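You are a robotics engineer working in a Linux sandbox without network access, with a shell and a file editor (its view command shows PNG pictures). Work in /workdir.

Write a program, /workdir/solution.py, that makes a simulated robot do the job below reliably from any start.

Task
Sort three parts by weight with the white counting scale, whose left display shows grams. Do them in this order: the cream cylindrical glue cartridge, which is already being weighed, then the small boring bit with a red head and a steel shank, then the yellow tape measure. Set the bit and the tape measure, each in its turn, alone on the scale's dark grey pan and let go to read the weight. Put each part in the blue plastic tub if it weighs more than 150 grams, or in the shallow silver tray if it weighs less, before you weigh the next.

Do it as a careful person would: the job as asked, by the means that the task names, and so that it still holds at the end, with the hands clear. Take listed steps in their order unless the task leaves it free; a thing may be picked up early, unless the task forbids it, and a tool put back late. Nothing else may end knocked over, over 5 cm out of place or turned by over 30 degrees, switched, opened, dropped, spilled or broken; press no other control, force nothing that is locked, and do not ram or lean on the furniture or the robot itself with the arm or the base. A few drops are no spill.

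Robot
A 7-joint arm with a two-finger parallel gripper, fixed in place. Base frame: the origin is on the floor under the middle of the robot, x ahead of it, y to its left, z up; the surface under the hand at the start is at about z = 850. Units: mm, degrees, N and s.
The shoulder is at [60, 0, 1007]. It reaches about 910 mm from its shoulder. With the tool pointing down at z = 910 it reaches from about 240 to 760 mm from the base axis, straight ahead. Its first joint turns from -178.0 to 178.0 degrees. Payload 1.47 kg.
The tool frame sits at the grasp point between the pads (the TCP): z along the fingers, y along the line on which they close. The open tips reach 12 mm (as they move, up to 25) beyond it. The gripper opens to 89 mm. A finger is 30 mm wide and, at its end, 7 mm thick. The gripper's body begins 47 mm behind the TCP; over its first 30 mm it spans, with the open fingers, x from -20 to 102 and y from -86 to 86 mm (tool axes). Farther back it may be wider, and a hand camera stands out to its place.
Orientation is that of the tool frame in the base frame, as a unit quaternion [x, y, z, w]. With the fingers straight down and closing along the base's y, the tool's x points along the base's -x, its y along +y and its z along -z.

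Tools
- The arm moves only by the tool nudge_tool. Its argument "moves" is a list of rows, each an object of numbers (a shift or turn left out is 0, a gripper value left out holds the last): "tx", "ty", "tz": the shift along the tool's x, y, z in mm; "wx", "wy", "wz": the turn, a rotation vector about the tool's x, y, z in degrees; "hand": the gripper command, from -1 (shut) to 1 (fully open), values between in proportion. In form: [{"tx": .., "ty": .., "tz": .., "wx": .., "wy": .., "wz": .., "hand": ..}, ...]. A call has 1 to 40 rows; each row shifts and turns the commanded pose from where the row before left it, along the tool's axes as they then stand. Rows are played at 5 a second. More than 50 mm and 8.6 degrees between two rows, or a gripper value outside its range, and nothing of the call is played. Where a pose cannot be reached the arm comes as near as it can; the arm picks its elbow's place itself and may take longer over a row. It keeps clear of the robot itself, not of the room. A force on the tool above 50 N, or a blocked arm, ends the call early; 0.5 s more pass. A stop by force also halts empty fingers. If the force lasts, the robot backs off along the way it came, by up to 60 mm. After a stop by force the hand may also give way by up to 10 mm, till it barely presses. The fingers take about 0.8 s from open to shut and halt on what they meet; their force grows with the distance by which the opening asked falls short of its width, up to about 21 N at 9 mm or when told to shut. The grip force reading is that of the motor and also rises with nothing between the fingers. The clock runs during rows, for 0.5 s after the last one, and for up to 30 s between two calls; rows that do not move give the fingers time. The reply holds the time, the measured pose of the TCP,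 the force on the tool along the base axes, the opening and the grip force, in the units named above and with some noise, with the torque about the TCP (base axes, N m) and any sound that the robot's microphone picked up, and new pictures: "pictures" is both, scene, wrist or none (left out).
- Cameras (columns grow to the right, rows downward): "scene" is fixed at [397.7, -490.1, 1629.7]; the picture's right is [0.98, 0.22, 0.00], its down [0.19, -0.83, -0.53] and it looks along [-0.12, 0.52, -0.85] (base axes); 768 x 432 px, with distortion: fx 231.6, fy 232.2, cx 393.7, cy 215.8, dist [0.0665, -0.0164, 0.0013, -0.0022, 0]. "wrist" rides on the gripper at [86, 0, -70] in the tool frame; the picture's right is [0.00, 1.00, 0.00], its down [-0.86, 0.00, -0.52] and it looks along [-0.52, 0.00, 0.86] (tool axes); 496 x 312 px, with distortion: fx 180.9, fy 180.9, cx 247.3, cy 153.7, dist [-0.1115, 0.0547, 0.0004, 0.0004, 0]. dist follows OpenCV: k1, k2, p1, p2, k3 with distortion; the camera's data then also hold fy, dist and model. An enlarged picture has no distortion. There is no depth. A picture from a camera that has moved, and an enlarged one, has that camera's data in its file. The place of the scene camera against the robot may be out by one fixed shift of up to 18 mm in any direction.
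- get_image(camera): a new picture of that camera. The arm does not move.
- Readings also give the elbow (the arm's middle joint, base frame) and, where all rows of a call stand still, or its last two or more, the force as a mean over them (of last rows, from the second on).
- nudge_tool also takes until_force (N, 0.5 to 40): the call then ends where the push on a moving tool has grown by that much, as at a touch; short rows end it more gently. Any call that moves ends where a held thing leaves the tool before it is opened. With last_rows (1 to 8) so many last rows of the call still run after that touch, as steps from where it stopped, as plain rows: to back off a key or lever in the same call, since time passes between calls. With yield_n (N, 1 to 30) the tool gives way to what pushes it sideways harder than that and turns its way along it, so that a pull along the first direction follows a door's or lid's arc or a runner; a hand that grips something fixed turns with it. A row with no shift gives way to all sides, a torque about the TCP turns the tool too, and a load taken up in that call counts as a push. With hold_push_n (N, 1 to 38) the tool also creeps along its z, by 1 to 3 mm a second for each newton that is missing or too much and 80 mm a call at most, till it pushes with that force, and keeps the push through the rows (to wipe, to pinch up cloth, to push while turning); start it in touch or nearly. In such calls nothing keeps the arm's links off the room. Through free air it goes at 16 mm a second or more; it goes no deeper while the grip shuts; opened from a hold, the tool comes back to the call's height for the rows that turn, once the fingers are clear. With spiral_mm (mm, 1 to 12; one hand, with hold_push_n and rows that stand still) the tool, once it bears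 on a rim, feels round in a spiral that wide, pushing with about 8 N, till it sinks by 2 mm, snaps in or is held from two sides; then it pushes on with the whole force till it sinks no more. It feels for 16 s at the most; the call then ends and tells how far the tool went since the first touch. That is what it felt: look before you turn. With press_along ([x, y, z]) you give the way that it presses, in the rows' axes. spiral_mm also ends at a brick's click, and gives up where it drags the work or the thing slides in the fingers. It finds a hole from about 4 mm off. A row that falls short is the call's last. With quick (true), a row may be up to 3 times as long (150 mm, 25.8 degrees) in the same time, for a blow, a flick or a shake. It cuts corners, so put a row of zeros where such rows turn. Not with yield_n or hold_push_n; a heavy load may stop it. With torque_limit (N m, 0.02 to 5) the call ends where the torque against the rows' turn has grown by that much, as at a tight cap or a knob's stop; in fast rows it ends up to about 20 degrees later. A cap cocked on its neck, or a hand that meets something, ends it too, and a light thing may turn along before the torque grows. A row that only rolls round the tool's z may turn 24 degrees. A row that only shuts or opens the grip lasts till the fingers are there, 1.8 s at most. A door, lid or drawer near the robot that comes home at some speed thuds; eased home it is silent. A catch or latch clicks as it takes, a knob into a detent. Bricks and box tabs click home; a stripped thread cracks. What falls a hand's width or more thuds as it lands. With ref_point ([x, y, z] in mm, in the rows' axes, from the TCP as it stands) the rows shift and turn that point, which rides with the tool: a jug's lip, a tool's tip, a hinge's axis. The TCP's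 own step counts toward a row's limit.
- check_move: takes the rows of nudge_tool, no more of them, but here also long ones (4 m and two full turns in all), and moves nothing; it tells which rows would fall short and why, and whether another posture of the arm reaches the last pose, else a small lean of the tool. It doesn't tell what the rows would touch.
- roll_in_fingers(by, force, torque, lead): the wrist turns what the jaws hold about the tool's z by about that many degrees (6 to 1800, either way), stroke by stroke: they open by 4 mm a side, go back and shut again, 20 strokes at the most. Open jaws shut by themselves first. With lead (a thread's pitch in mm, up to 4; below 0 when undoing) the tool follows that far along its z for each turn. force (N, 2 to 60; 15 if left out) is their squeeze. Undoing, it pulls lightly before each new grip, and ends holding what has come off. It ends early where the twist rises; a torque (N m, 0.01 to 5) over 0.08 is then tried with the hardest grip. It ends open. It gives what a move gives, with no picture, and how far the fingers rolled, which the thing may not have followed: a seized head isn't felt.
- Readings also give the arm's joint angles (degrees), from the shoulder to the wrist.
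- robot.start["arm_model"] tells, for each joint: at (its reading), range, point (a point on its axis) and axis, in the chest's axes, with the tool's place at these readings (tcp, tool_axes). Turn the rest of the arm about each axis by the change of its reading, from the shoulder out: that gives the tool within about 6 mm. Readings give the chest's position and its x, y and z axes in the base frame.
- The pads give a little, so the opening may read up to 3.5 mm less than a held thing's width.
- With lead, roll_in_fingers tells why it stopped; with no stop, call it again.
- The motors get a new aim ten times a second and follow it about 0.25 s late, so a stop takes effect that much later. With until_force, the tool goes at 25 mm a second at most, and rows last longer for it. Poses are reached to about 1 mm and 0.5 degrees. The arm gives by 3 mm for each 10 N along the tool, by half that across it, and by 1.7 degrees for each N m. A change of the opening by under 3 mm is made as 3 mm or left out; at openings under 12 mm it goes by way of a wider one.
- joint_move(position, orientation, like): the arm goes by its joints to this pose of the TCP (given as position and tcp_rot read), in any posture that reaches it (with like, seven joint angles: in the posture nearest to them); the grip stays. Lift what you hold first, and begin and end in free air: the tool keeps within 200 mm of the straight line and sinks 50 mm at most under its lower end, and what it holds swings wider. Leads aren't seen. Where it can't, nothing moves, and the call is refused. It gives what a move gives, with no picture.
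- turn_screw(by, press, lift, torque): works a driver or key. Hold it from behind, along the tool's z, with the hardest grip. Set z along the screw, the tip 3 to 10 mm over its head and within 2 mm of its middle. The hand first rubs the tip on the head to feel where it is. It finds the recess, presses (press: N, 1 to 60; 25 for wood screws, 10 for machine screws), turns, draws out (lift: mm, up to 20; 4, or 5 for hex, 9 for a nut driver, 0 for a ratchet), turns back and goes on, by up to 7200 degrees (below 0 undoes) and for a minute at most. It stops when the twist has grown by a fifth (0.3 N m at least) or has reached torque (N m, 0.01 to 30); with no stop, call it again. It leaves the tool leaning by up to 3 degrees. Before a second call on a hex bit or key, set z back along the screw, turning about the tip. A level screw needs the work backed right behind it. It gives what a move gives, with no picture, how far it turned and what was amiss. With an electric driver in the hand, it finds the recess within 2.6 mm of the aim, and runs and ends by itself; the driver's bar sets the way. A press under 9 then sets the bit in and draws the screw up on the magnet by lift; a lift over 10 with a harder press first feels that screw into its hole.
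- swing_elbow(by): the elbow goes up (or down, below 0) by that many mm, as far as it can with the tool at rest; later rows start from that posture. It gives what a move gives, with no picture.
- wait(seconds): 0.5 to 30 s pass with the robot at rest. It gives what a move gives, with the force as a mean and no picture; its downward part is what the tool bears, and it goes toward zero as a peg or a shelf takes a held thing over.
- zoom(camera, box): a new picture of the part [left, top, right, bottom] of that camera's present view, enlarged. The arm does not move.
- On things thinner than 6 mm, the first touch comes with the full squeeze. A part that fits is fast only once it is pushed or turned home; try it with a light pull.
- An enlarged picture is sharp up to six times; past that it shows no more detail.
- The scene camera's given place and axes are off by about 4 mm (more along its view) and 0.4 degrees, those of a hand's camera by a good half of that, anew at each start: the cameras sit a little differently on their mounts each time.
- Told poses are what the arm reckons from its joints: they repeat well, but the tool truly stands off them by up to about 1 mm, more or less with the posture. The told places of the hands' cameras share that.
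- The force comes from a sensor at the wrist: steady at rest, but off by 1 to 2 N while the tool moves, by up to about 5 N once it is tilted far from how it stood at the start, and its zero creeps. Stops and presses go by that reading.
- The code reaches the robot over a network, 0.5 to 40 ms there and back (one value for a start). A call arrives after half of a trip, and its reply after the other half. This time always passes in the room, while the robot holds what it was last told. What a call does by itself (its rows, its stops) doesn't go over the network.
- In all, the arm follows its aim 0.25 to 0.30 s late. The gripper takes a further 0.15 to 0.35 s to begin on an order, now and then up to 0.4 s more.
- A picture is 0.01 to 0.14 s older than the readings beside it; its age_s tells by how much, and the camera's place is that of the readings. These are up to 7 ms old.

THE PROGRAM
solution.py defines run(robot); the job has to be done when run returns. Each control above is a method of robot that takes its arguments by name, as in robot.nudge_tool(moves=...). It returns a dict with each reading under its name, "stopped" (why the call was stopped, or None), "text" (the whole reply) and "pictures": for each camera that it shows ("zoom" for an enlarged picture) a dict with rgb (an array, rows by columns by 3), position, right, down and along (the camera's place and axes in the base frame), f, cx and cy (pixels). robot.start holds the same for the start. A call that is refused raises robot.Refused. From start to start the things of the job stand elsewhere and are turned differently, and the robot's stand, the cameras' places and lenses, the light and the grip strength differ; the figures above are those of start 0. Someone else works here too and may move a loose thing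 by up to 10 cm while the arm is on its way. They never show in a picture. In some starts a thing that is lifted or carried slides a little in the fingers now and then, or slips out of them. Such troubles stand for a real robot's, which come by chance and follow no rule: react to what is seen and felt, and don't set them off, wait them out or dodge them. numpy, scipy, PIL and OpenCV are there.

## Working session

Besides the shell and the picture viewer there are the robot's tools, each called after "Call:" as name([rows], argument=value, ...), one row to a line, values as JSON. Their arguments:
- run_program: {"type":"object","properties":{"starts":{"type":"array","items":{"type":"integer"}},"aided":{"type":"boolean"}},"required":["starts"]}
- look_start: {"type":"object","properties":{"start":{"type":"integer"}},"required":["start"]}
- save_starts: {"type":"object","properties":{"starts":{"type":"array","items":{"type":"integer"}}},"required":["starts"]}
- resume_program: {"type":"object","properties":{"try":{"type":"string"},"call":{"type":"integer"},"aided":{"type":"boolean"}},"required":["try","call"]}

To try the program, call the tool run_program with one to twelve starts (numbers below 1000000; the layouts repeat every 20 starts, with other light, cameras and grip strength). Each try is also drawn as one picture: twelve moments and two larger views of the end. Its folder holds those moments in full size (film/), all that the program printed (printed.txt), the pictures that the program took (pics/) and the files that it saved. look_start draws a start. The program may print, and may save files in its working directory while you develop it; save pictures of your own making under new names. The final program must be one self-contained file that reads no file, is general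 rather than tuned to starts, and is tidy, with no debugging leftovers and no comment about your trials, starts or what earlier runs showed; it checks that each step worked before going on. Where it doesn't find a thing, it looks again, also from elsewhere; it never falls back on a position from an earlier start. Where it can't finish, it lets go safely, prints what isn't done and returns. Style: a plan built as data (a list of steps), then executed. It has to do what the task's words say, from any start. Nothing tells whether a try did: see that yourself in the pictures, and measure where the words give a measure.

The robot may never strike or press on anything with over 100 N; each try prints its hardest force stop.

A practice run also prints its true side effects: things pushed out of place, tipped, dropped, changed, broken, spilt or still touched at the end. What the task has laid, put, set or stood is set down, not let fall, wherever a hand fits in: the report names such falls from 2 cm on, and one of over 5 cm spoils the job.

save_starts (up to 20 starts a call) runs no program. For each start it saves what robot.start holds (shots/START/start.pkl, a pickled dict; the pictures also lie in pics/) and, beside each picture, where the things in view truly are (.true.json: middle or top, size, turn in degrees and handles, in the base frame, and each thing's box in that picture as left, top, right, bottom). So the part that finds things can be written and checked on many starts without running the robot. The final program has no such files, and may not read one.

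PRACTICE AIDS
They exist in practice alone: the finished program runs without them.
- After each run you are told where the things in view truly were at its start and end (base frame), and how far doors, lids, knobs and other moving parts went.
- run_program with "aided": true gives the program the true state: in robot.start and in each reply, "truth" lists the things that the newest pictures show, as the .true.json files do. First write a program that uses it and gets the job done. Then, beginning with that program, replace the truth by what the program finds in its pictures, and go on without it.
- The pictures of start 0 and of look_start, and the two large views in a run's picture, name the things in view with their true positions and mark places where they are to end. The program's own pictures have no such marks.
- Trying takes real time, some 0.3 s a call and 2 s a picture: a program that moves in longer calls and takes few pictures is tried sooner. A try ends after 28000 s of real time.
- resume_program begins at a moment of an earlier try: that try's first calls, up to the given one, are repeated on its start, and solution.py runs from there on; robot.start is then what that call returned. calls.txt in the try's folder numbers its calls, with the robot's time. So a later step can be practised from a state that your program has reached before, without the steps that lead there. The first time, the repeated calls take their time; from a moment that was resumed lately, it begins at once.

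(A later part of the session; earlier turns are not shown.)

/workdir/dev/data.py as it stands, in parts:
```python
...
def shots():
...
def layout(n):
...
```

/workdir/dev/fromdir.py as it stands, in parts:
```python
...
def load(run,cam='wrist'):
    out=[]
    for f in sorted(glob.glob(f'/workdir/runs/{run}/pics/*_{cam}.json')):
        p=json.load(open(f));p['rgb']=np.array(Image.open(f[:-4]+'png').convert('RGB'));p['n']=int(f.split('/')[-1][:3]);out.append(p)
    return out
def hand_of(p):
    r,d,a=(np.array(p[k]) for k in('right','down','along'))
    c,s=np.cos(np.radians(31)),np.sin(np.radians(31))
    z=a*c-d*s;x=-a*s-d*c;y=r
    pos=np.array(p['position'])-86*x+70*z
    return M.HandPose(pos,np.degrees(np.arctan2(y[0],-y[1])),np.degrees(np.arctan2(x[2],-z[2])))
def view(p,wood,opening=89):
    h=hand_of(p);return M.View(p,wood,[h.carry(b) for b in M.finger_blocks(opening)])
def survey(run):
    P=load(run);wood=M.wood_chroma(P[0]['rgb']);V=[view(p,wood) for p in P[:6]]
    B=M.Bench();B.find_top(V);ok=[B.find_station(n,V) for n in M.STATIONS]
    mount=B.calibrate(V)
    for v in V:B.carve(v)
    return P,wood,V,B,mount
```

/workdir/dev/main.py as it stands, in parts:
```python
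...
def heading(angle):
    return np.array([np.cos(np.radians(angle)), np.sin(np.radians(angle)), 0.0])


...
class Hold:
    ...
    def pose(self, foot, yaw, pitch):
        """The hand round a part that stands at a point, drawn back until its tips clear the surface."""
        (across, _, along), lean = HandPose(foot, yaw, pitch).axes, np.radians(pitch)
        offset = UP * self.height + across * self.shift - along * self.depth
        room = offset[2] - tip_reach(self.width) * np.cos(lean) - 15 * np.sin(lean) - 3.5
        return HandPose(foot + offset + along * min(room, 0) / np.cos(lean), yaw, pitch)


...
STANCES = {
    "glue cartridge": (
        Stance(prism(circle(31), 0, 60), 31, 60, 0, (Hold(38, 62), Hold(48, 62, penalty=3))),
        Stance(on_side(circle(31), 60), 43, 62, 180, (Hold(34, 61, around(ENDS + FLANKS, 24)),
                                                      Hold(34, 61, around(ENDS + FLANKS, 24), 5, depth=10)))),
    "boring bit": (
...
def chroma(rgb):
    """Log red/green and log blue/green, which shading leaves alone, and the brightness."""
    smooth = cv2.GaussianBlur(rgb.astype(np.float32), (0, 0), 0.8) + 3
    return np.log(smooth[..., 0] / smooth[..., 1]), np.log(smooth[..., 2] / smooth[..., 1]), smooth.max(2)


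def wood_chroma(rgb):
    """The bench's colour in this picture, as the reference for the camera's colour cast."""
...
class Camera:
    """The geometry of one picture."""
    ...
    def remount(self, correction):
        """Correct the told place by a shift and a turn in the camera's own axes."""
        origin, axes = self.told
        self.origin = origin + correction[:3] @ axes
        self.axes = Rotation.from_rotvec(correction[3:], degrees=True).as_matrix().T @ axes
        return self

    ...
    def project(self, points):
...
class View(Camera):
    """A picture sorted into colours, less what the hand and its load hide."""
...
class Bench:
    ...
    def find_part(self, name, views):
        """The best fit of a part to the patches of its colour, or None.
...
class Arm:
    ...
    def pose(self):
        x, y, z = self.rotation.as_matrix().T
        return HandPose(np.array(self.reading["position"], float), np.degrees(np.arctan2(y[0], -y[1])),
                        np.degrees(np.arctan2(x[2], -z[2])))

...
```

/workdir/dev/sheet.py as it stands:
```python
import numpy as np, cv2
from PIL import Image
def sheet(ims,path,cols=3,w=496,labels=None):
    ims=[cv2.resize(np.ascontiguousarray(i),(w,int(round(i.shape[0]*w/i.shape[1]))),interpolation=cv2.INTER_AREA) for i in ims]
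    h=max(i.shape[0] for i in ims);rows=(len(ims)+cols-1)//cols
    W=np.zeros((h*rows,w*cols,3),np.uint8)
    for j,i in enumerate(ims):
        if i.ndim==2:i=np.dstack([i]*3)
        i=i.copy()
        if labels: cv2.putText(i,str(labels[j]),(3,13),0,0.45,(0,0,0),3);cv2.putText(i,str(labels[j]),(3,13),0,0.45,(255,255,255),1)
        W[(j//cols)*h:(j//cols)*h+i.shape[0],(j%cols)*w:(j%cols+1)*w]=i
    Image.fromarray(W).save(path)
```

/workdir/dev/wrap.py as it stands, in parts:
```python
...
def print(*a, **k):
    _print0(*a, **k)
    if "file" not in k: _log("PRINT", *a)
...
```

View /workdir/runs/038_start3818/film.png

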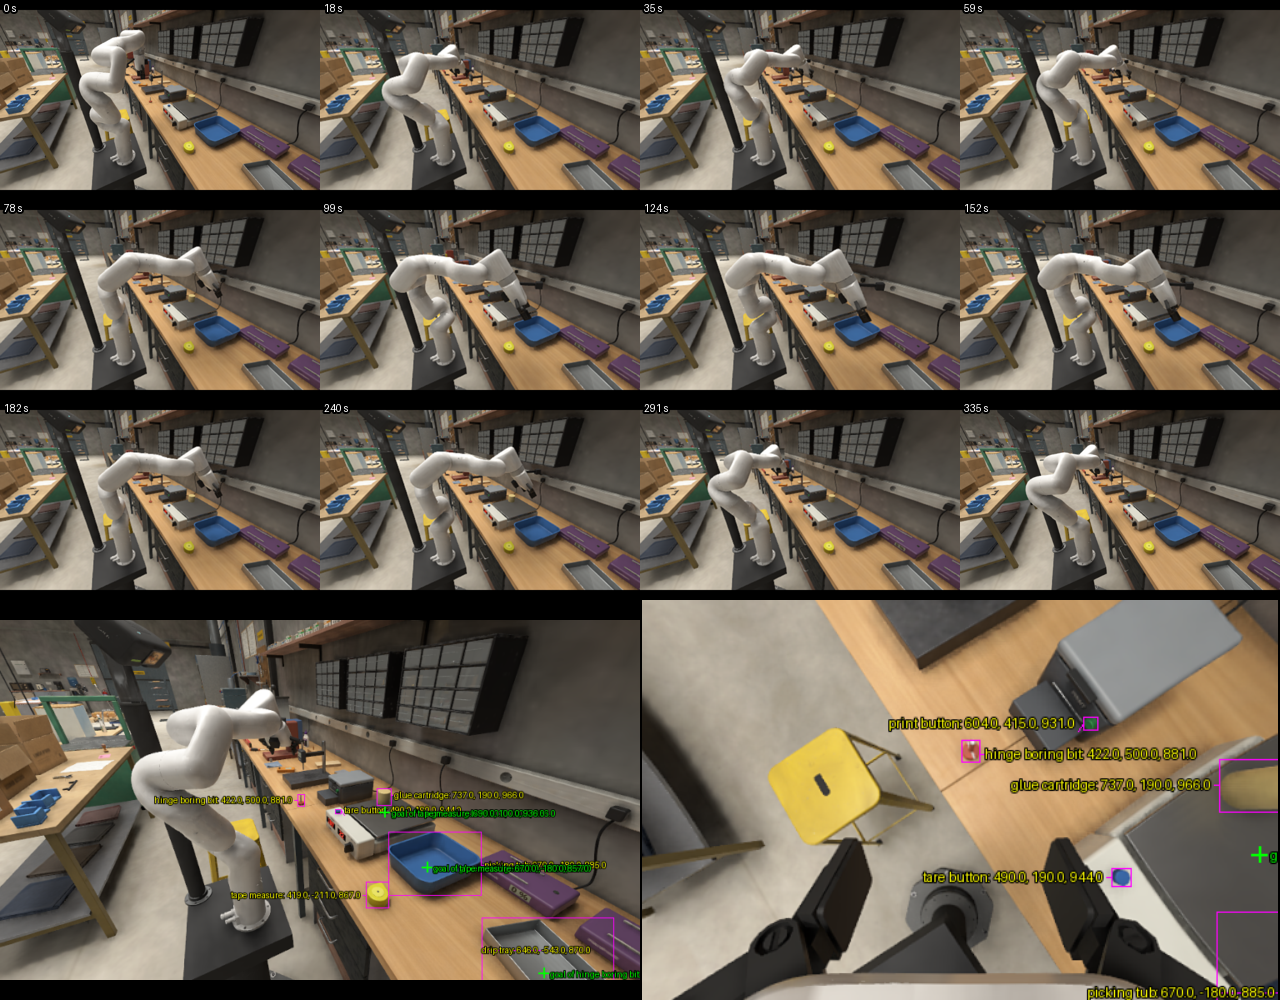

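View /workdir/runs/038_start3414/film.png

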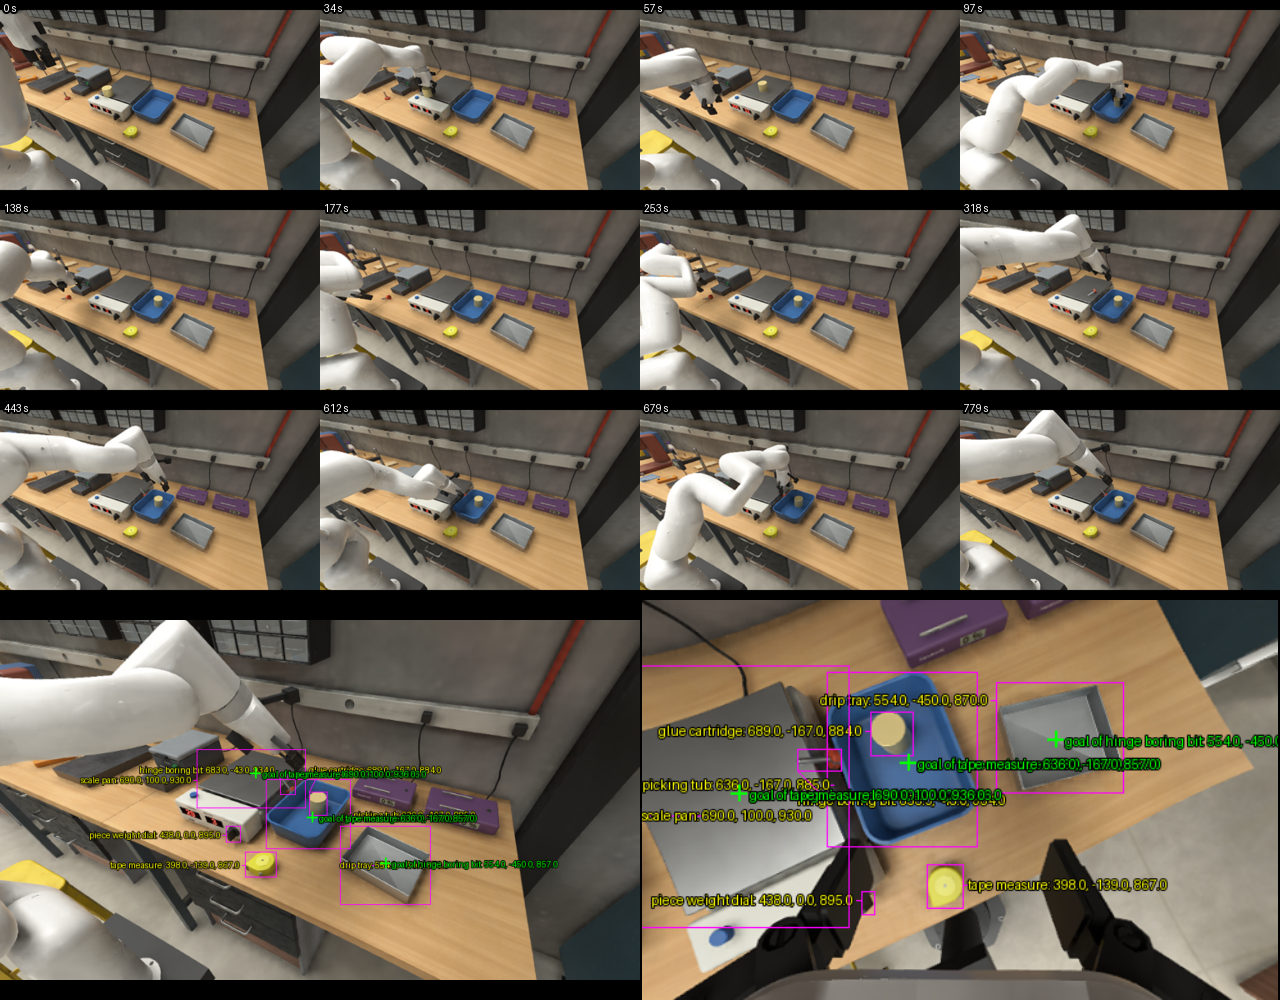

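```bash
cd /workdir; cat dev/fromdir.py; echo ----; cat dev/t_2404.py; echo ----; cat dev/data.py; echo ----; cat dev/evalshots.py; echo; ls runs/038_start3818/pics | head -30; ls shots | wc -l
```

```text
import json,glob,numpy as np,main as M,cv2
from PIL import Image
from sheet import sheet
np.set_printoptions(precision=2,suppress=True,linewidth=200)
def load(run,cam='wrist'):
    out=[]
    for f in sorted(glob.glob(f'/workdir/runs/{run}/pics/*_{cam}.json')):
        p=json.load(open(f));p['rgb']=np.array(Image.open(f[:-4]+'png').convert('RGB'));p['n']=int(f.split('/')[-1][:3]);out.append(p)
    return out
def hand_of(p):
    r,d,a=(np.array(p[k]) for k in('right','down','along'))
    c,s=np.cos(np.radians(31)),np.sin(np.radians(31))
    z=a*c-d*s;x=-a*s-d*c;y=r
    pos=np.array(p['position'])-86*x+70*z
    return M.HandPose(pos,np.degrees(np.arctan2(y[0],-y[1])),np.degrees(np.arctan2(x[2],-z[2])))
def view(p,wood,opening=89):
    h=hand_of(p);return M.View(p,wood,[h.carry(b) for b in M.finger_blocks(opening)])
def survey(run):
    P=load(run);wood=M.wood_chroma(P[0]['rgb']);V=[view(p,wood) for p in P[:6]]
    B=M.Bench();B.find_top(V);ok=[B.find_station(n,V) for n in M.STATIONS]
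    mount=B.calibrate(V)
    for v in V:B.carve(v)
    return P,wood,V,B,mount
----
import sys; sys.path.insert(0,'/workdir/dev')
from fromdir import *
P,wood,V,B,mount=survey('035_start2404')
ims=[]
for p in P:
    if p['n']<140: continue
    v=view(p,wood).remount(mount); s=B.find_part('tape measure',[v]); h=hand_of(p)
    print(p['n'],h.position.round(),round(h.yaw),round(h.pitch), s and (M.STANCES['tape measure'].index(s.stance),s.pose.round(),round(s.match,2)))
    if p['n']>165:
        im=p['rgb'].copy(); cv2.putText(im,str(p['n']),(4,24),0,0.8,(255,0,0),2); ims.append(cv2.resize(im,None,fx=.62,fy=.62,interpolation=cv2.INTER_AREA))
ims=ims[-25:]
while len(ims)%5: ims.append(ims[0]*0)
Image.fromarray(np.vstack([np.hstack(ims[i:i+5]) for i in range(0,len(ims),5)])).save('/tmp/a.png')
----
import pickle,glob,json,numpy as np
def probes():
    out={}
    for f in sorted(glob.glob('/workdir/runs/00[56]_start*/saved.pkl')):
        S=pickle.load(open(f,'rb'))
        if len(S)>5: out[int(f.split('start')[1].split('/')[0])]=S
    return out
def shots():
    out={}
    for d in glob.glob('/workdir/shots/*'):
        s=pickle.load(open(d+'/start.pkl','rb'));T={}
        for c in('scene','wrist'):
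            for th in json.load(open(f'{d}/pics/000_{c}.true.json'))['things']:
                if th['name']!='scale pan' or 'top' in th: T.setdefault(th['name'],th)
        s['T']=T;out[int(d.split('/')[-1])]=s
    return dict(sorted(out.items()))
LAY={}
def layout(n):
    if not LAY:
        for i,s in shots().items():
            if i<20:
                T=s['T'];L={k:np.array(T[v]['centre']+[T[v]['yaw']]) for k,v in dict(cartridge='glue cartridge',bit='hinge boring bit',tape='tape measure',tub='picking tub',tray='drip tray').items()}
                if 'scale pan' in T:
                    a=T['scale pan']['yaw']+90;c=np.array(T['scale pan']['top'][:2])-40*np.array([np.cos(np.radians(a)),np.sin(np.radians(a))])
                else: a=0;c=T['counting scale']['centre'][:2]
                L['scale']=np.array([*c,850,a]);LAY[i]=L
    return LAY[n%20]
----
import sys,importlib,fromdir
from fromdir import *
from data import shots,layout
M=importlib.import_module(sys.argv[1]);fromdir.M=M
S=shots();res={}
for i,s in S.items():
    L=layout(i);p=s['pictures']['wrist'];w=M.wood_chroma(p['rgb']);v=view(p,w,s['grip_width'])
    sc=s['pictures']['scene']
    B=M.Bench();B.find_top([v,M.View(sc,M.wood_chroma(sc['rgb']))])
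    B.stations={'scale':L['scale'],**{k:np.array([*L[k][:2],850,L[k][3]]) for k in('tub','tray')}}
    for n,k in (('glue cartridge','cartridge'),('boring bit','bit'),('tape measure','tape')):
        t=L[k];px=v.project(t[:3]+np.array([(x,y,0) for x in(-25,25) for y in(-25,25)]))
        f=B.find_part(n,[v]);vis=bool(v.sees(px).all())
        res[i,k]=(vis,None if f is None else (round(float(np.linalg.norm(f.pose[:2]-t[:2]))),round(float(f.match),2)),bool(B.top[B.cells(t[:3])]))
for k in('cartridge','bit','tape'):
    r={i:x for (i,kk),x in res.items() if kk==k}
    print(k,'visible',sum(x[0] for x in r.values()),'missed',[(i,x[2]) for i,x in r.items() if x[0] and x[1] is None],'wrong',[(i,x[0],x[1]) for i,x in r.items() if x[1] and x[1][0]>15],'offtop',[i for i,x in r.items() if not x[2]])

000_scene.json
000_scene.png
000_wrist.json
000_wrist.png
004_wrist.json
004_wrist.png
006_wrist.json
006_wrist.png
008_wrist.json
008_wrist.png
011_wrist.json
011_wrist.png
013_wrist.json
013_wrist.png
022_wrist.json
022_wrist.png
025_wrist.json
025_wrist.png
027_wrist.json
027_wrist.png
030_wrist.json
030_wrist.png
032_wrist.json
032_wrist.png
041_wrist.json
041_wrist.png
044_wrist.json
044_wrist.png
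046_wrist.json
046_wrist.png
141
```

```bash
cd /workdir/dev; cat > t_3818.py <<'EOF'
import sys; sys.path.insert(0,'/workdir/dev')
from fromdir import *
run='038_start3818'
P=load(run); S=load(run,'scene')
w=M.wood_chroma(P[0]['rgb']); ws=M.wood_chroma(S[0]['rgb']); print(w,ws,[np.round(M.wood_chroma(p['rgb']),2) for p in P[:6]])
pal=dict(wood=(200,150,80),cream=(255,255,200),yellow=(255,255,0),red=(255,0,0),blue=(0,0,255),grey=(128,128,128))
def paint(v):
    im=np.zeros_like(v.rgb)
    for k,c in pal.items(): im[v.colours[k]]=c
    return im
rows=[]
for p in P[:6]:
    v=view(p,w); print(p['n'],hand_of(p).position.round(),round(hand_of(p).yaw)); rows.append(np.vstack([p['rgb'],paint(v)]))
Image.fromarray(np.vstack([np.hstack(rows[:3]),np.hstack(rows[3:])])).save('/tmp/a.png')
v=M.View(S[0],ws); Image.fromarray(np.hstack([v.rgb,paint(v)])).save('/tmp/b.png')
EOF
python t_3818.py
```

```text
(np.float32(0.26572493), np.float32(-0.23405427)) (np.float32(0.25117722), np.float32(-0.38891277)) [array([ 0.27, -0.23], dtype=float32), array([ 0.38, -0.46], dtype=float32), array([ 0.38, -0.47], dtype=float32), array([ 0.38, -0.46], dtype=float32), array([ 0.38, -0.46], dtype=float32), array([ 0.38, -0.46], dtype=float32)]
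0 [ 274.  238. 1228.] -180
4 [ 410. -305. 1190.] -41
6 [ 505. -133. 1189.] -17
8 [ 521.   62. 1189.] 7
11 [ 454.  248. 1189.] 32
13 [ 317.  387. 1190.] 56
```

View /tmp/a.png

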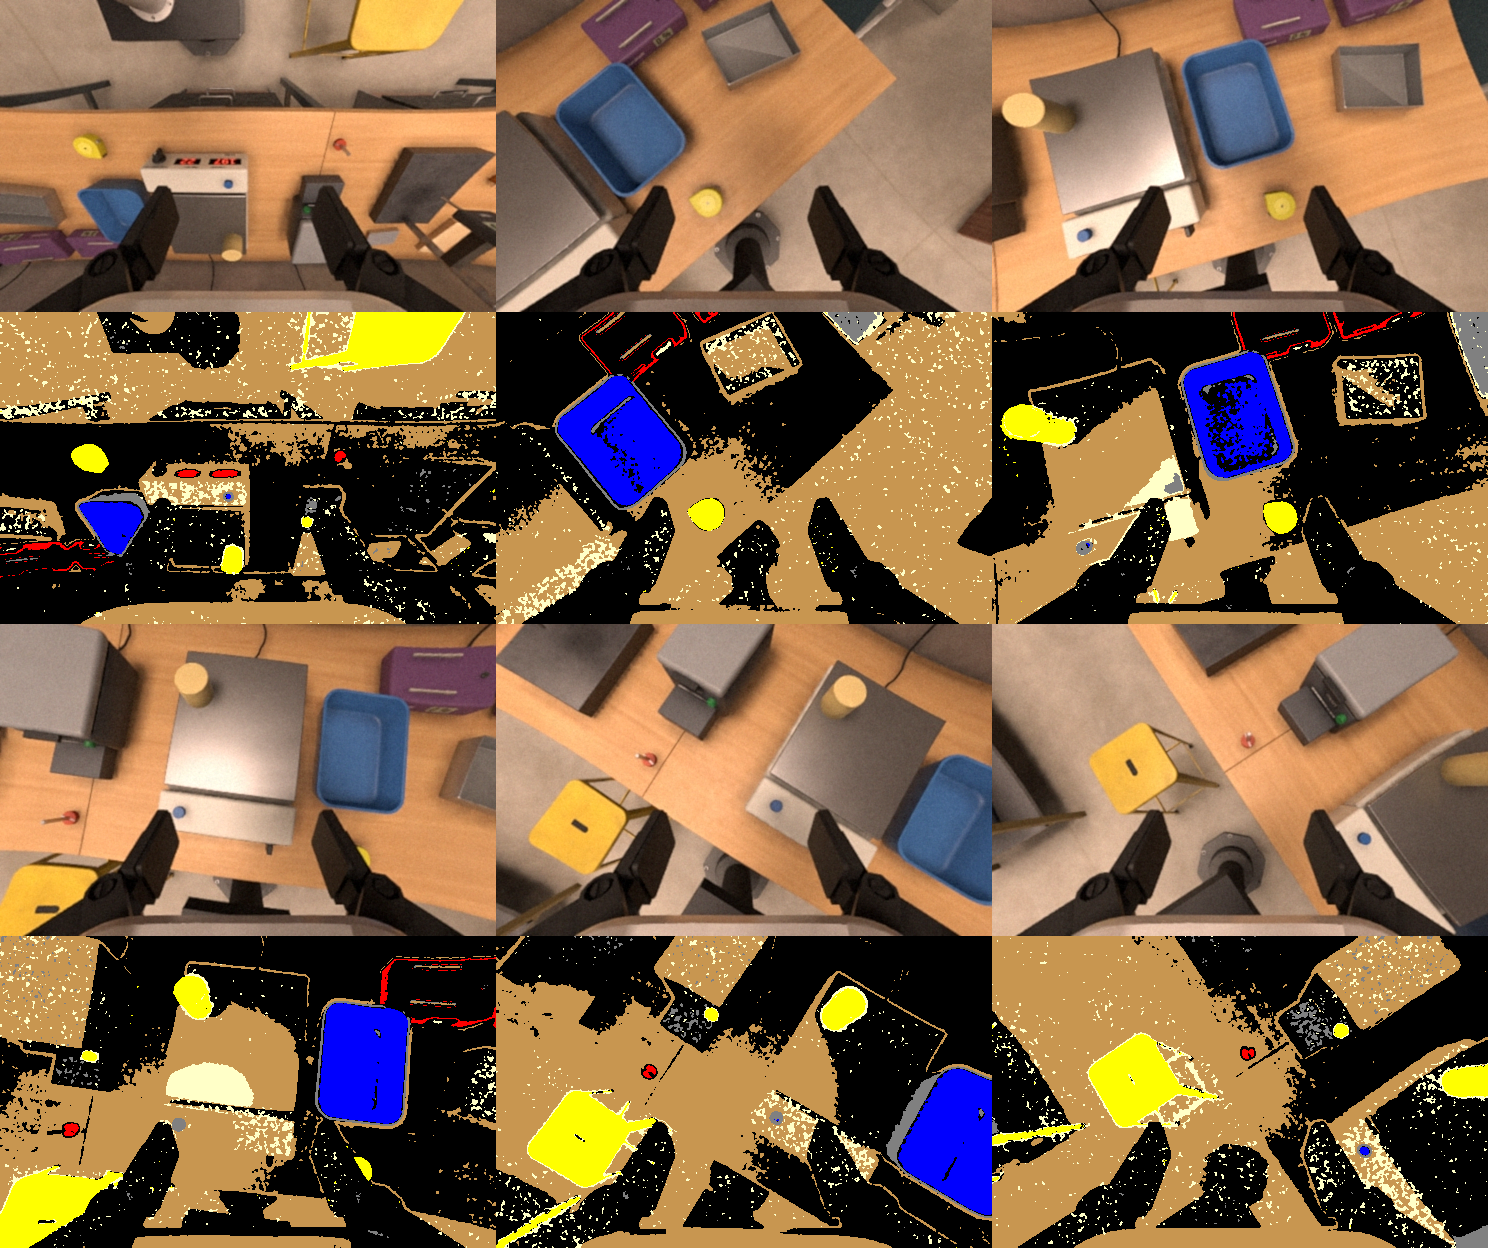

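View /tmp/b.png

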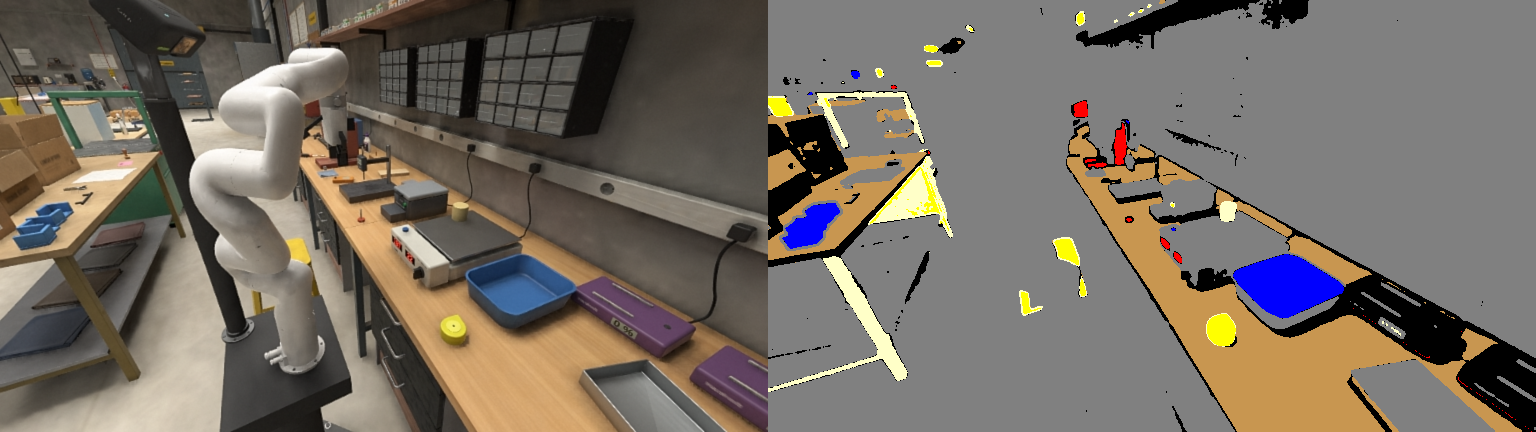

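```bash
cd /workdir/dev; cat > t_3414.py <<'EOF'
import sys; sys.path.insert(0,'/workdir/dev')
from fromdir import *
P,wood,V,B,mount=survey('038_start3414')
print(B.stations)
ims=[]
for p in P:
    if p['n']<100: continue
    v=view(p,wood).remount(mount); s=B.find_part('boring bit',[v]); h=hand_of(p)
    print(p['n'],h.position.round(),round(h.yaw),round(h.pitch), s and (M.STANCES['boring bit'].index(s.stance),s.pose.round(),round(s.match,2)))
    if 225<p['n']<330:
        c=v.project(np.array([[683,-50,930.]]))[0].round().astype(int)
        im=np.pad(p['rgb'],((60,60),(60,60),(0,0)))[max(c[1],0):c[1]+120,max(c[0],0):c[0]+120]
        if im.shape!=(120,120,3): continue
        im=cv2.resize(im,None,fx=2,fy=2,interpolation=cv2.INTER_CUBIC); cv2.putText(im,str(p['n']),(4,24),0,0.8,(255,255,0),2); ims.append(im)
ims=ims[:24]
while len(ims)%6: ims.append(ims[0]*0)
Image.fromarray(np.vstack([np.hstack(ims[i:i+6]) for i in range(0,len(ims),6)])).save('/tmp/a.png')
EOF
python t_3414.py
```

```text
{'scale': array([646.3 ,  99.42, 850.  ,   0.19]), 'tub': array([ 634.59, -155.77,  850.  ,   -4.1 ]), 'tray': array([ 553.44, -447.76,  850.  ,   79.47])}
100 [424. 434. 990.] 50 25 (1, array([467., 478., 850.,  29.]), np.float64(0.64))
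103 [412. 421. 978.] 50 35 (1, array([466., 478., 850.,  28.]), np.float64(0.61))
105 [ 498.  392. 1042.] 110 45 (0, array([467., 481., 850.,   0.]), np.float64(0.74))
108 [368. 501. 962.] -10 45 (1, array([466., 479., 850.,  30.]), np.float64(0.81))
110 [464. 483. 965.] -54 20 (0, array([465., 482., 850.,   0.]), np.float64(0.73))
113 [426. 431. 978.] 49 25 (1, array([466., 478., 850.,  29.]), np.float64(0.6))
115 [414. 417. 964.] 50 35 (1, array([467., 478., 850.,  28.]), np.float64(0.62))
117 [500. 388. 969.] 110 45 (0, array([467., 482., 850.,   0.]), np.float64(0.84))
120 [371. 497. 949.] -10 45 (1, array([466., 479., 850.,  28.]), np.float64(0.79))
135 [424. 434. 977.] 50 25 (1, array([476., 471., 850.,  38.]), np.float64(0.75))
137 [433. 424. 976.] 49 25 (1, array([476., 471., 850.,  36.]), np.float64(0.64))
139 [421. 411. 964.] 49 35 (1, array([476., 471., 850.,  37.]), np.float64(0.59))
142 [506. 379. 956.] 108 45 (0, array([476., 476., 850.,   0.]), np.float64(0.84))
144 [379. 490. 948.] -11 45 (1, array([476., 472., 850.,  33.]), np.float64(0.68))
148 [ 559.  260. 1047.] 27 25 (0, array([471., 481., 850.,   0.]), np.float64(0.93))
150 [ 257.  529. 1048.] 69 25 (1, array([478., 469., 850.,  22.]), np.float64(0.58))
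152 [471. 480. 961.] -48 30 (0, array([476., 473., 850.,   0.]), np.float64(0.62))
155 [436. 426. 977.] 48 25 (1, array([476., 471., 850.,  35.]), np.float64(0.63))
157 [422. 411. 964.] 48 35 (1, array([476., 471., 850.,  35.]), np.float64(0.61))
159 [509. 380. 956.] 109 45 (0, array([476., 475., 850.,   0.]), np.float64(0.82))
161 [381. 493. 948.] -11 45 (1, array([477., 472., 850.,  32.]), np.float64(0.7))
176 [ 583.   89. 1063.] 9 25 (1, array([645.,  99., 936.,  93.]), np.float64(0.79))
179 [ 330.  238. 1021.] -92 0 None
185 [ 581.   88. 1064.] 9 25 (1, array([645.,  98., 936.,  93.]), np.float64(0.79))
187 [ 582.   89. 1063.] 10 25 (1, array([645.,  99., 936.,  92.]), np.float64(0.82))
189 [ 644.   99. 1016.] 2 0 (1, array([644.,  99., 936.,  89.]), np.float64(0.89))
203 [ 566. -136. 1148.] -15 24 (1, array([641.,  -1., 936.,  59.]), np.float64(0.68))
205 [558. -38. 978.] -5 25 (1, array([640.,  -1., 936.,  70.]), np.float64(0.85))
207 [ 639.   -0. 1017.] -20 0 (0, array([633.,   4., 936.,   0.]), np.float64(0.87))
209 [ 576.   -0. 1063.] 0 25 (1, array([641.,   0., 936.,  63.]), np.float64(0.85))
223 [ 565. -136. 1149.] -15 25 (1, array([688., -39., 850., -12.]), np.float64(0.76))
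226 [559. -85. 981.] -10 25 (0, array([708., -43., 850.,   0.]), np.float64(0.6))
228 [645. -38. 991.] -4 25 None
230 [626. -37. 980.] -4 35 None
232 [ 678.  -57. 1015.] 85 20 (0, array([680., -50., 936.,   0.]), np.float64(0.74))
234 [ 615.  -50. 1050.] -5 24 (0, array([683., -56., 850.,   0.]), np.float64(0.65))
236 [ 581.  -47. 1021.] -5 45 (0, array([703., -56., 850.,   0.]), np.float64(0.62))
251 [ 564. -139. 1150.] -15 25 (0, array([691., -32., 850.,   0.]), np.float64(0.71))
253 [ 614.  -49. 1052.] -5 25 (0, array([682., -56., 850.,   0.]), np.float64(0.66))
255 [617. -50. 990.] -5 25 None
257 [600. -48. 979.] -5 35 None
259 [ 677.  -55. 1019.] -5 0 None
261 [ 613.  -50. 1053.] -5 25 (0, array([681., -55., 850.,   0.]), np.float64(0.67))
263 [ 580.  -46. 1025.] -5 45 (0, array([703., -57., 850.,   0.]), np.float64(0.63))
275 [ 565. -140. 1148.] -16 25 (1, array([690., -39., 850., 168.]), np.float64(0.81))
277 [ 613.  -50. 1052.] -5 25 (0, array([684., -56., 850.,   0.]), np.float64(0.61))
279 [620. -50. 990.] -5 25 None
281 [603. -48. 979.] -5 35 None
284 [ 556. -247. 1122.] -26 25 None
286 [ 595.  155. 1121.] 16 25 (1, array([686., -92., 854., 176.]), np.float64(0.6))
288 [ 678.  -55. 1018.] -85 40 None
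290 [ 615.  -50. 1052.] -5 25 (0, array([682., -56., 850.,   0.]), np.float64(0.61))
292 [ 581.  -46. 1023.] -5 45 (0, array([703., -57., 850.,   0.]), np.float64(0.65))
305 [ 565. -140. 1149.] -16 25 (1, array([690., -39., 850., 168.]), np.float64(0.77))
307 [ 615.  -50. 1052.] -5 25 (0, array([682., -56., 850.,   0.]), np.float64(0.63))
309 [618. -50. 991.] -5 25 None
311 [601. -48. 979.] -5 35 None
314 [ 678.  -55. 1018.] -85 20 None
316 [ 615.  -50. 1051.] -5 25 None
318 [ 581.  -47. 1022.] -5 45 (0, array([702., -57., 850.,   0.]), np.float64(0.63))
331 [ 565. -141. 1149.] -15 25 (1, array([687., -39., 850., 173.]), np.float64(0.74))
333 [ 615.  -49. 1052.] -5 25 (0, array([680., -56., 850.,   0.]), np.float64(0.63))
335 [616. -50. 989.] -5 25 None
337 [599. -48. 979.] -5 35 None
339 [ 676.  -56. 1018.] 95 40 None
341 [ 612.  -50. 1052.] -5 25 (0, array([680., -56., 850.,   0.]), np.float64(0.61))
343 [ 579.  -46. 1023.] -5 45 (0, array([701., -57., 850.,   0.]), np.float64(0.63))
355 [ 565. -141. 1150.] -16 25 (1, array([687., -39., 850., 168.]), np.float64(0.77))
357 [ 613.  -49. 1052.] -5 25 (0, array([681., -56., 850.,   0.]), np.float64(0.65))
359 [616. -50. 990.] -5 25 None
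361 [598. -47. 979.] -5 35 None
364 [ 679.  -58. 1017.] -55 50 None
366 [ 612.  -50. 1052.] -5 25 (0, array([681., -56., 850.,   0.]), np.float64(0.63))
368 [ 579.  -46. 1023.] -5 44 (0, array([700., -57., 850.,   0.]), np.float64(0.68))
380 [ 566. -142. 1149.] -15 25 (1, array([687., -39., 850.,  -9.]), np.float64(0.84))
382 [ 613.  -50. 1052.] -5 25 (0, array([681., -55., 850.,   0.]), np.float64(0.65))
384 [616. -49. 990.] -5 25 None
387 [600. -48. 979.] -5 35 None
389 [ 678.  -53. 1018.] 45 50 None
391 [ 613.  -50. 1052.] -5 25 None
393 [ 579.  -47. 1024.] -5 45 (0, array([701., -57., 850.,   0.]), np.float64(0.65))
405 [ 565. -142. 1149.] -16 25 (1, array([689., -39., 850., -10.]), np.float64(0.78))
407 [ 612.  -49. 1052.] -5 25 None
409 [ 580.  -47. 1023.] -5 45 (0, array([701., -57., 850.,   0.]), np.float64(0.68))
411 [ 678.  -61. 1018.] -85 0 (1, array([676., -29., 850., 175.]), np.float64(0.7))
413 [ 614.  -49. 1051.] -5 25 (0, array([682., -56., 850.,   0.]), np.float64(0.64))
415 [ 581.  -46. 1024.] -5 45 (0, array([702., -58., 850.,   0.]), np.float64(0.66))
427 [ 566. -141. 1149.] -16 25 (1, array([686., -39., 850.,  -9.]), np.float64(0.82))
429 [ 614.  -49. 1051.] -5 25 (0, array([679., -56., 850.,   0.]), np.float64(0.64))
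431 [616. -49. 990.] -5 25 None
433 [598. -49. 979.] -5 35 None
435 [ 676.  -63. 1019.] 95 0 (1, array([677., -40., 936.,  -1.]), np.float64(0.66))
437 [ 611.  -49. 1052.] -6 25 (0, array([680., -56., 850.,   0.]), np.float64(0.66))
439 [ 578.  -47. 1023.] -5 45 (0, array([698., -57., 850.,   0.]), np.float64(0.7))
451 [ 564. -142. 1149.] -15 25 (1, array([684., -39., 850.,  -8.]), np.float64(0.76))
453 [ 612.  -50. 1051.] -5 25 (0, array([676., -55., 850.,   0.]), np.float64(0.69))
455 [612. -50. 990.] -5 25 None
457 [594. -48. 979.] -5 35 None
459 [ 673.  -56. 1017.] 55 20 None
461 [ 610.  -50. 1052.] -5 25 (0, array([677., -56., 850.,   0.]), np.float64(0.61))
463 [ 577.  -48. 1023.] -5 45 (0, array([697., -57., 850.,   0.]), np.float64(0.68))
475 [ 564. -143. 1148.] -16 25 (1, array([690., -43., 850., -15.]), np.float64(0.83))
```

View /tmp/a.png

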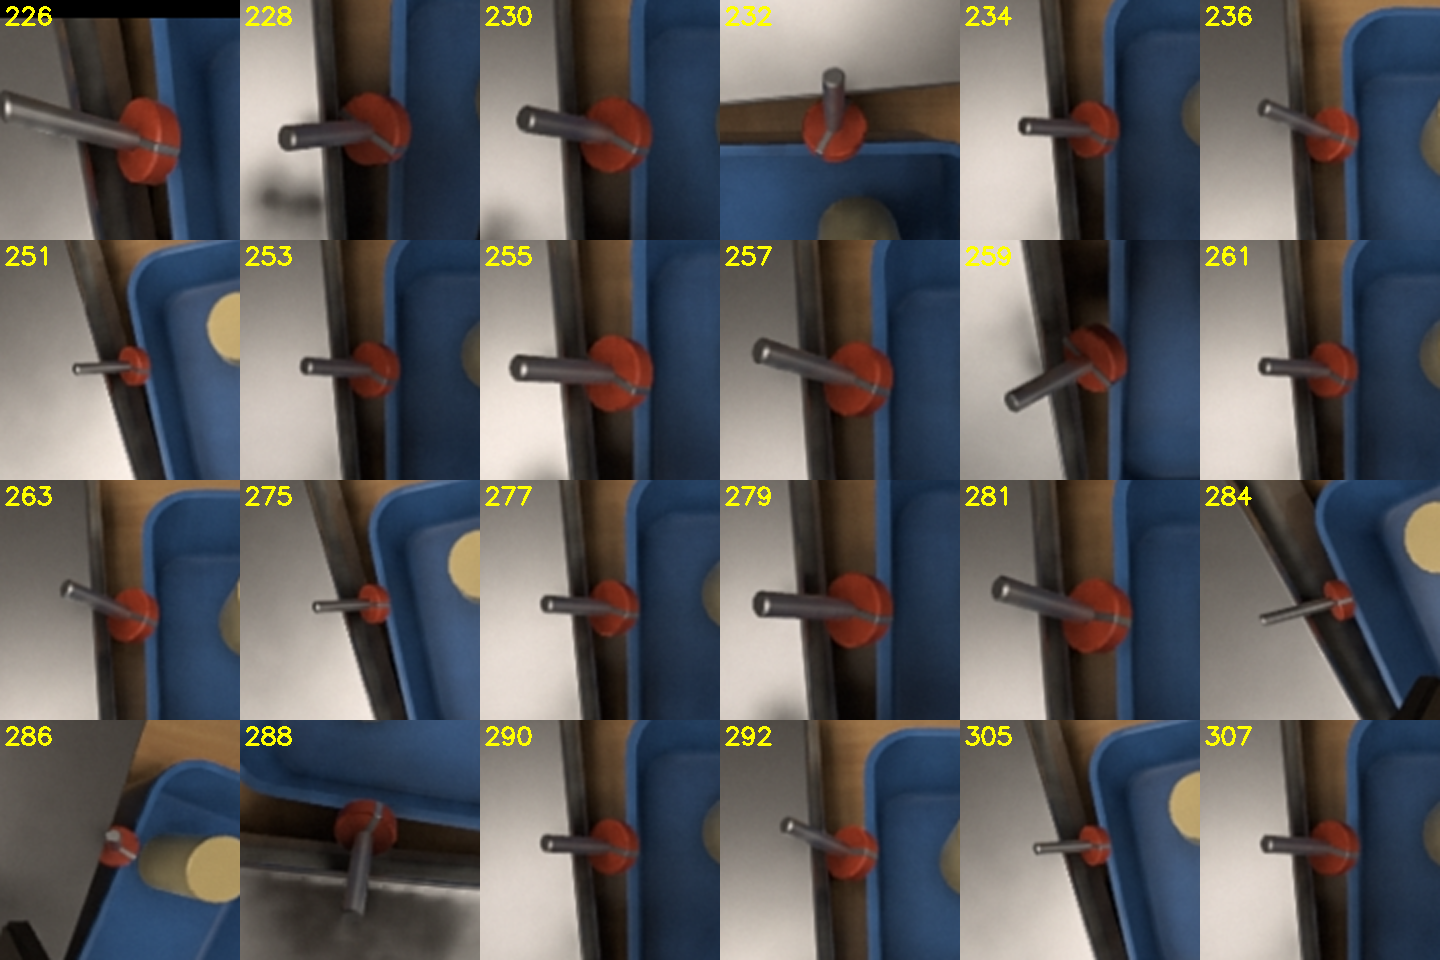

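```bash
cd /workdir/dev; cat > t_wood.py <<'EOF'
import sys; sys.path.insert(0,'/workdir/dev')
from fromdir import *
from data import shots,layout
def true_wood(p,L):
    """median chroma of bench points round the tape and the bit"""
    c=M.Camera(p); a,b,br=M.chroma(c.rgb)
    pts=[]
    for k in('tape','bit'):
        for r in(55,65,75):
            pts+= [(*(L[k][:2]+r*M.heading(t)[:2]),850) for t in range(-100,101,10)]
    px=c.project(np.array(pts,float)).round().astype(int)
    ok=(px[:,0]>0)&(px[:,1]>0)&(px[:,0]<c.shape[1])&(px[:,1]<c.shape[0])
    px=px[ok]; A,B,R=(x[px[:,1],px[:,0]] for x in(a,b,br))
    ok=(R>90)&(R<250)&(B<-0.15)&(A>0.05)
    return (np.median(A[ok]),np.median(B[ok])) if ok.sum()>15 else (np.nan,np.nan)
if __name__=='__main__':
    S=shots(); out={}
    for cam in('wrist','scene'):
        R=np.array([(i,*true_wood(s['pictures'][cam],layout(i)),*M.wood_chroma(s['pictures'][cam]['rgb'])) for i,s in S.items()])
        print(cam,len(R),'true a',np.nanpercentile(R[:,1],(0,5,50,95,100)),'true b',np.nanpercentile(R[:,2],(0,5,50,95,100)))
        d=R[:,3:]-R[:,1:3]
        print(' diff a',np.nanpercentile(d[:,0],(0,5,50,95,100)),'b',np.nanpercentile(d[:,1],(0,5,50,95,100)),'nan',np.isnan(d[:,0]).sum())
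        print(R[np.nan_to_num(abs(d).max(1))>0.06])
EOF
python t_wood.py
```

```text
wrist 141 true a [0.1  0.17 0.22 0.27 0.32] true b [-0.47 -0.44 -0.37 -0.3  -0.25]
 diff a [-0.02 -0.01  0.    0.01  0.02] b [-0.05 -0.02  0.01  0.03  0.04] nan 0
[]
scene 141 true a [0.11 0.17 0.22 0.27 0.35] true b [-0.53 -0.43 -0.35 -0.27 -0.23]
 diff a [-0.16 -0.    0.01  0.03  0.06] b [-0.07 -0.05 -0.01  0.02  0.29] nan 0
[[   0.      0.18   -0.3     0.21   -0.36]
 [  13.      0.18   -0.3     0.21   -0.36]
 [  16.      0.28   -0.41    0.35   -0.24]
 [1016.      0.35   -0.53    0.19   -0.24]
 [1022.      0.22   -0.32    0.25   -0.4 ]
 [1040.      0.19   -0.25    0.22   -0.33]]
```

Call:
save_starts(starts=[3818,5001,5002,5003,5004,5005,5006,5007,5008,5009,5010,5011,5012,5013,5014,5015,5016,5017,5018,5019])

```text
shots/3818: start.pkl, pics/000_scene.true.json, pics/000_wrist.true.json
shots/5001: start.pkl, pics/000_scene.true.json, pics/000_wrist.true.json
shots/5002: start.pkl, pics/000_scene.true.json, pics/000_wrist.true.json
shots/5003: start.pkl, pics/000_scene.true.json, pics/000_wrist.true.json
shots/5004: start.pkl, pics/000_scene.true.json, pics/000_wrist.true.json
shots/5005: start.pkl, pics/000_scene.true.json, pics/000_wrist.true.json
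shots/5006: start.pkl, pics/000_scene.true.json, pics/000_wrist.true.json
shots/5007: start.pkl, pics/000_scene.true.json, pics/000_wrist.true.json
shots/5008: start.pkl, pics/000_scene.true.json, pics/000_wrist.true.json
shots/5009: start.pkl, pics/000_scene.true.json, pics/000_wrist.true.json
shots/5010: start.pkl, pics/000_scene.true.json, pics/000_wrist.true.json
shots/5011: start.pkl, pics/000_scene.true.json, pics/000_wrist.true.json
shots/5012: start.pkl, pics/000_scene.true.json, pics/000_wrist.true.json
shots/5013: start.pkl, pics/000_scene.true.json, pics/000_wrist.true.json
shots/5014: start.pkl, pics/000_scene.true.json, pics/000_wrist.true.json
shots/5015: start.pkl, pics/000_scene.true.json, pics/000_wrist.true.json
shots/5016: start.pkl, pics/000_scene.true.json, pics/000_wrist.true.json
shots/5017: start.pkl, pics/000_scene.true.json, pics/000_wrist.true.json
shots/5018: start.pkl, pics/000_scene.true.json, pics/000_wrist.true.json
shots/5019: start.pkl, pics/000_scene.true.json, pics/000_wrist.true.json
```

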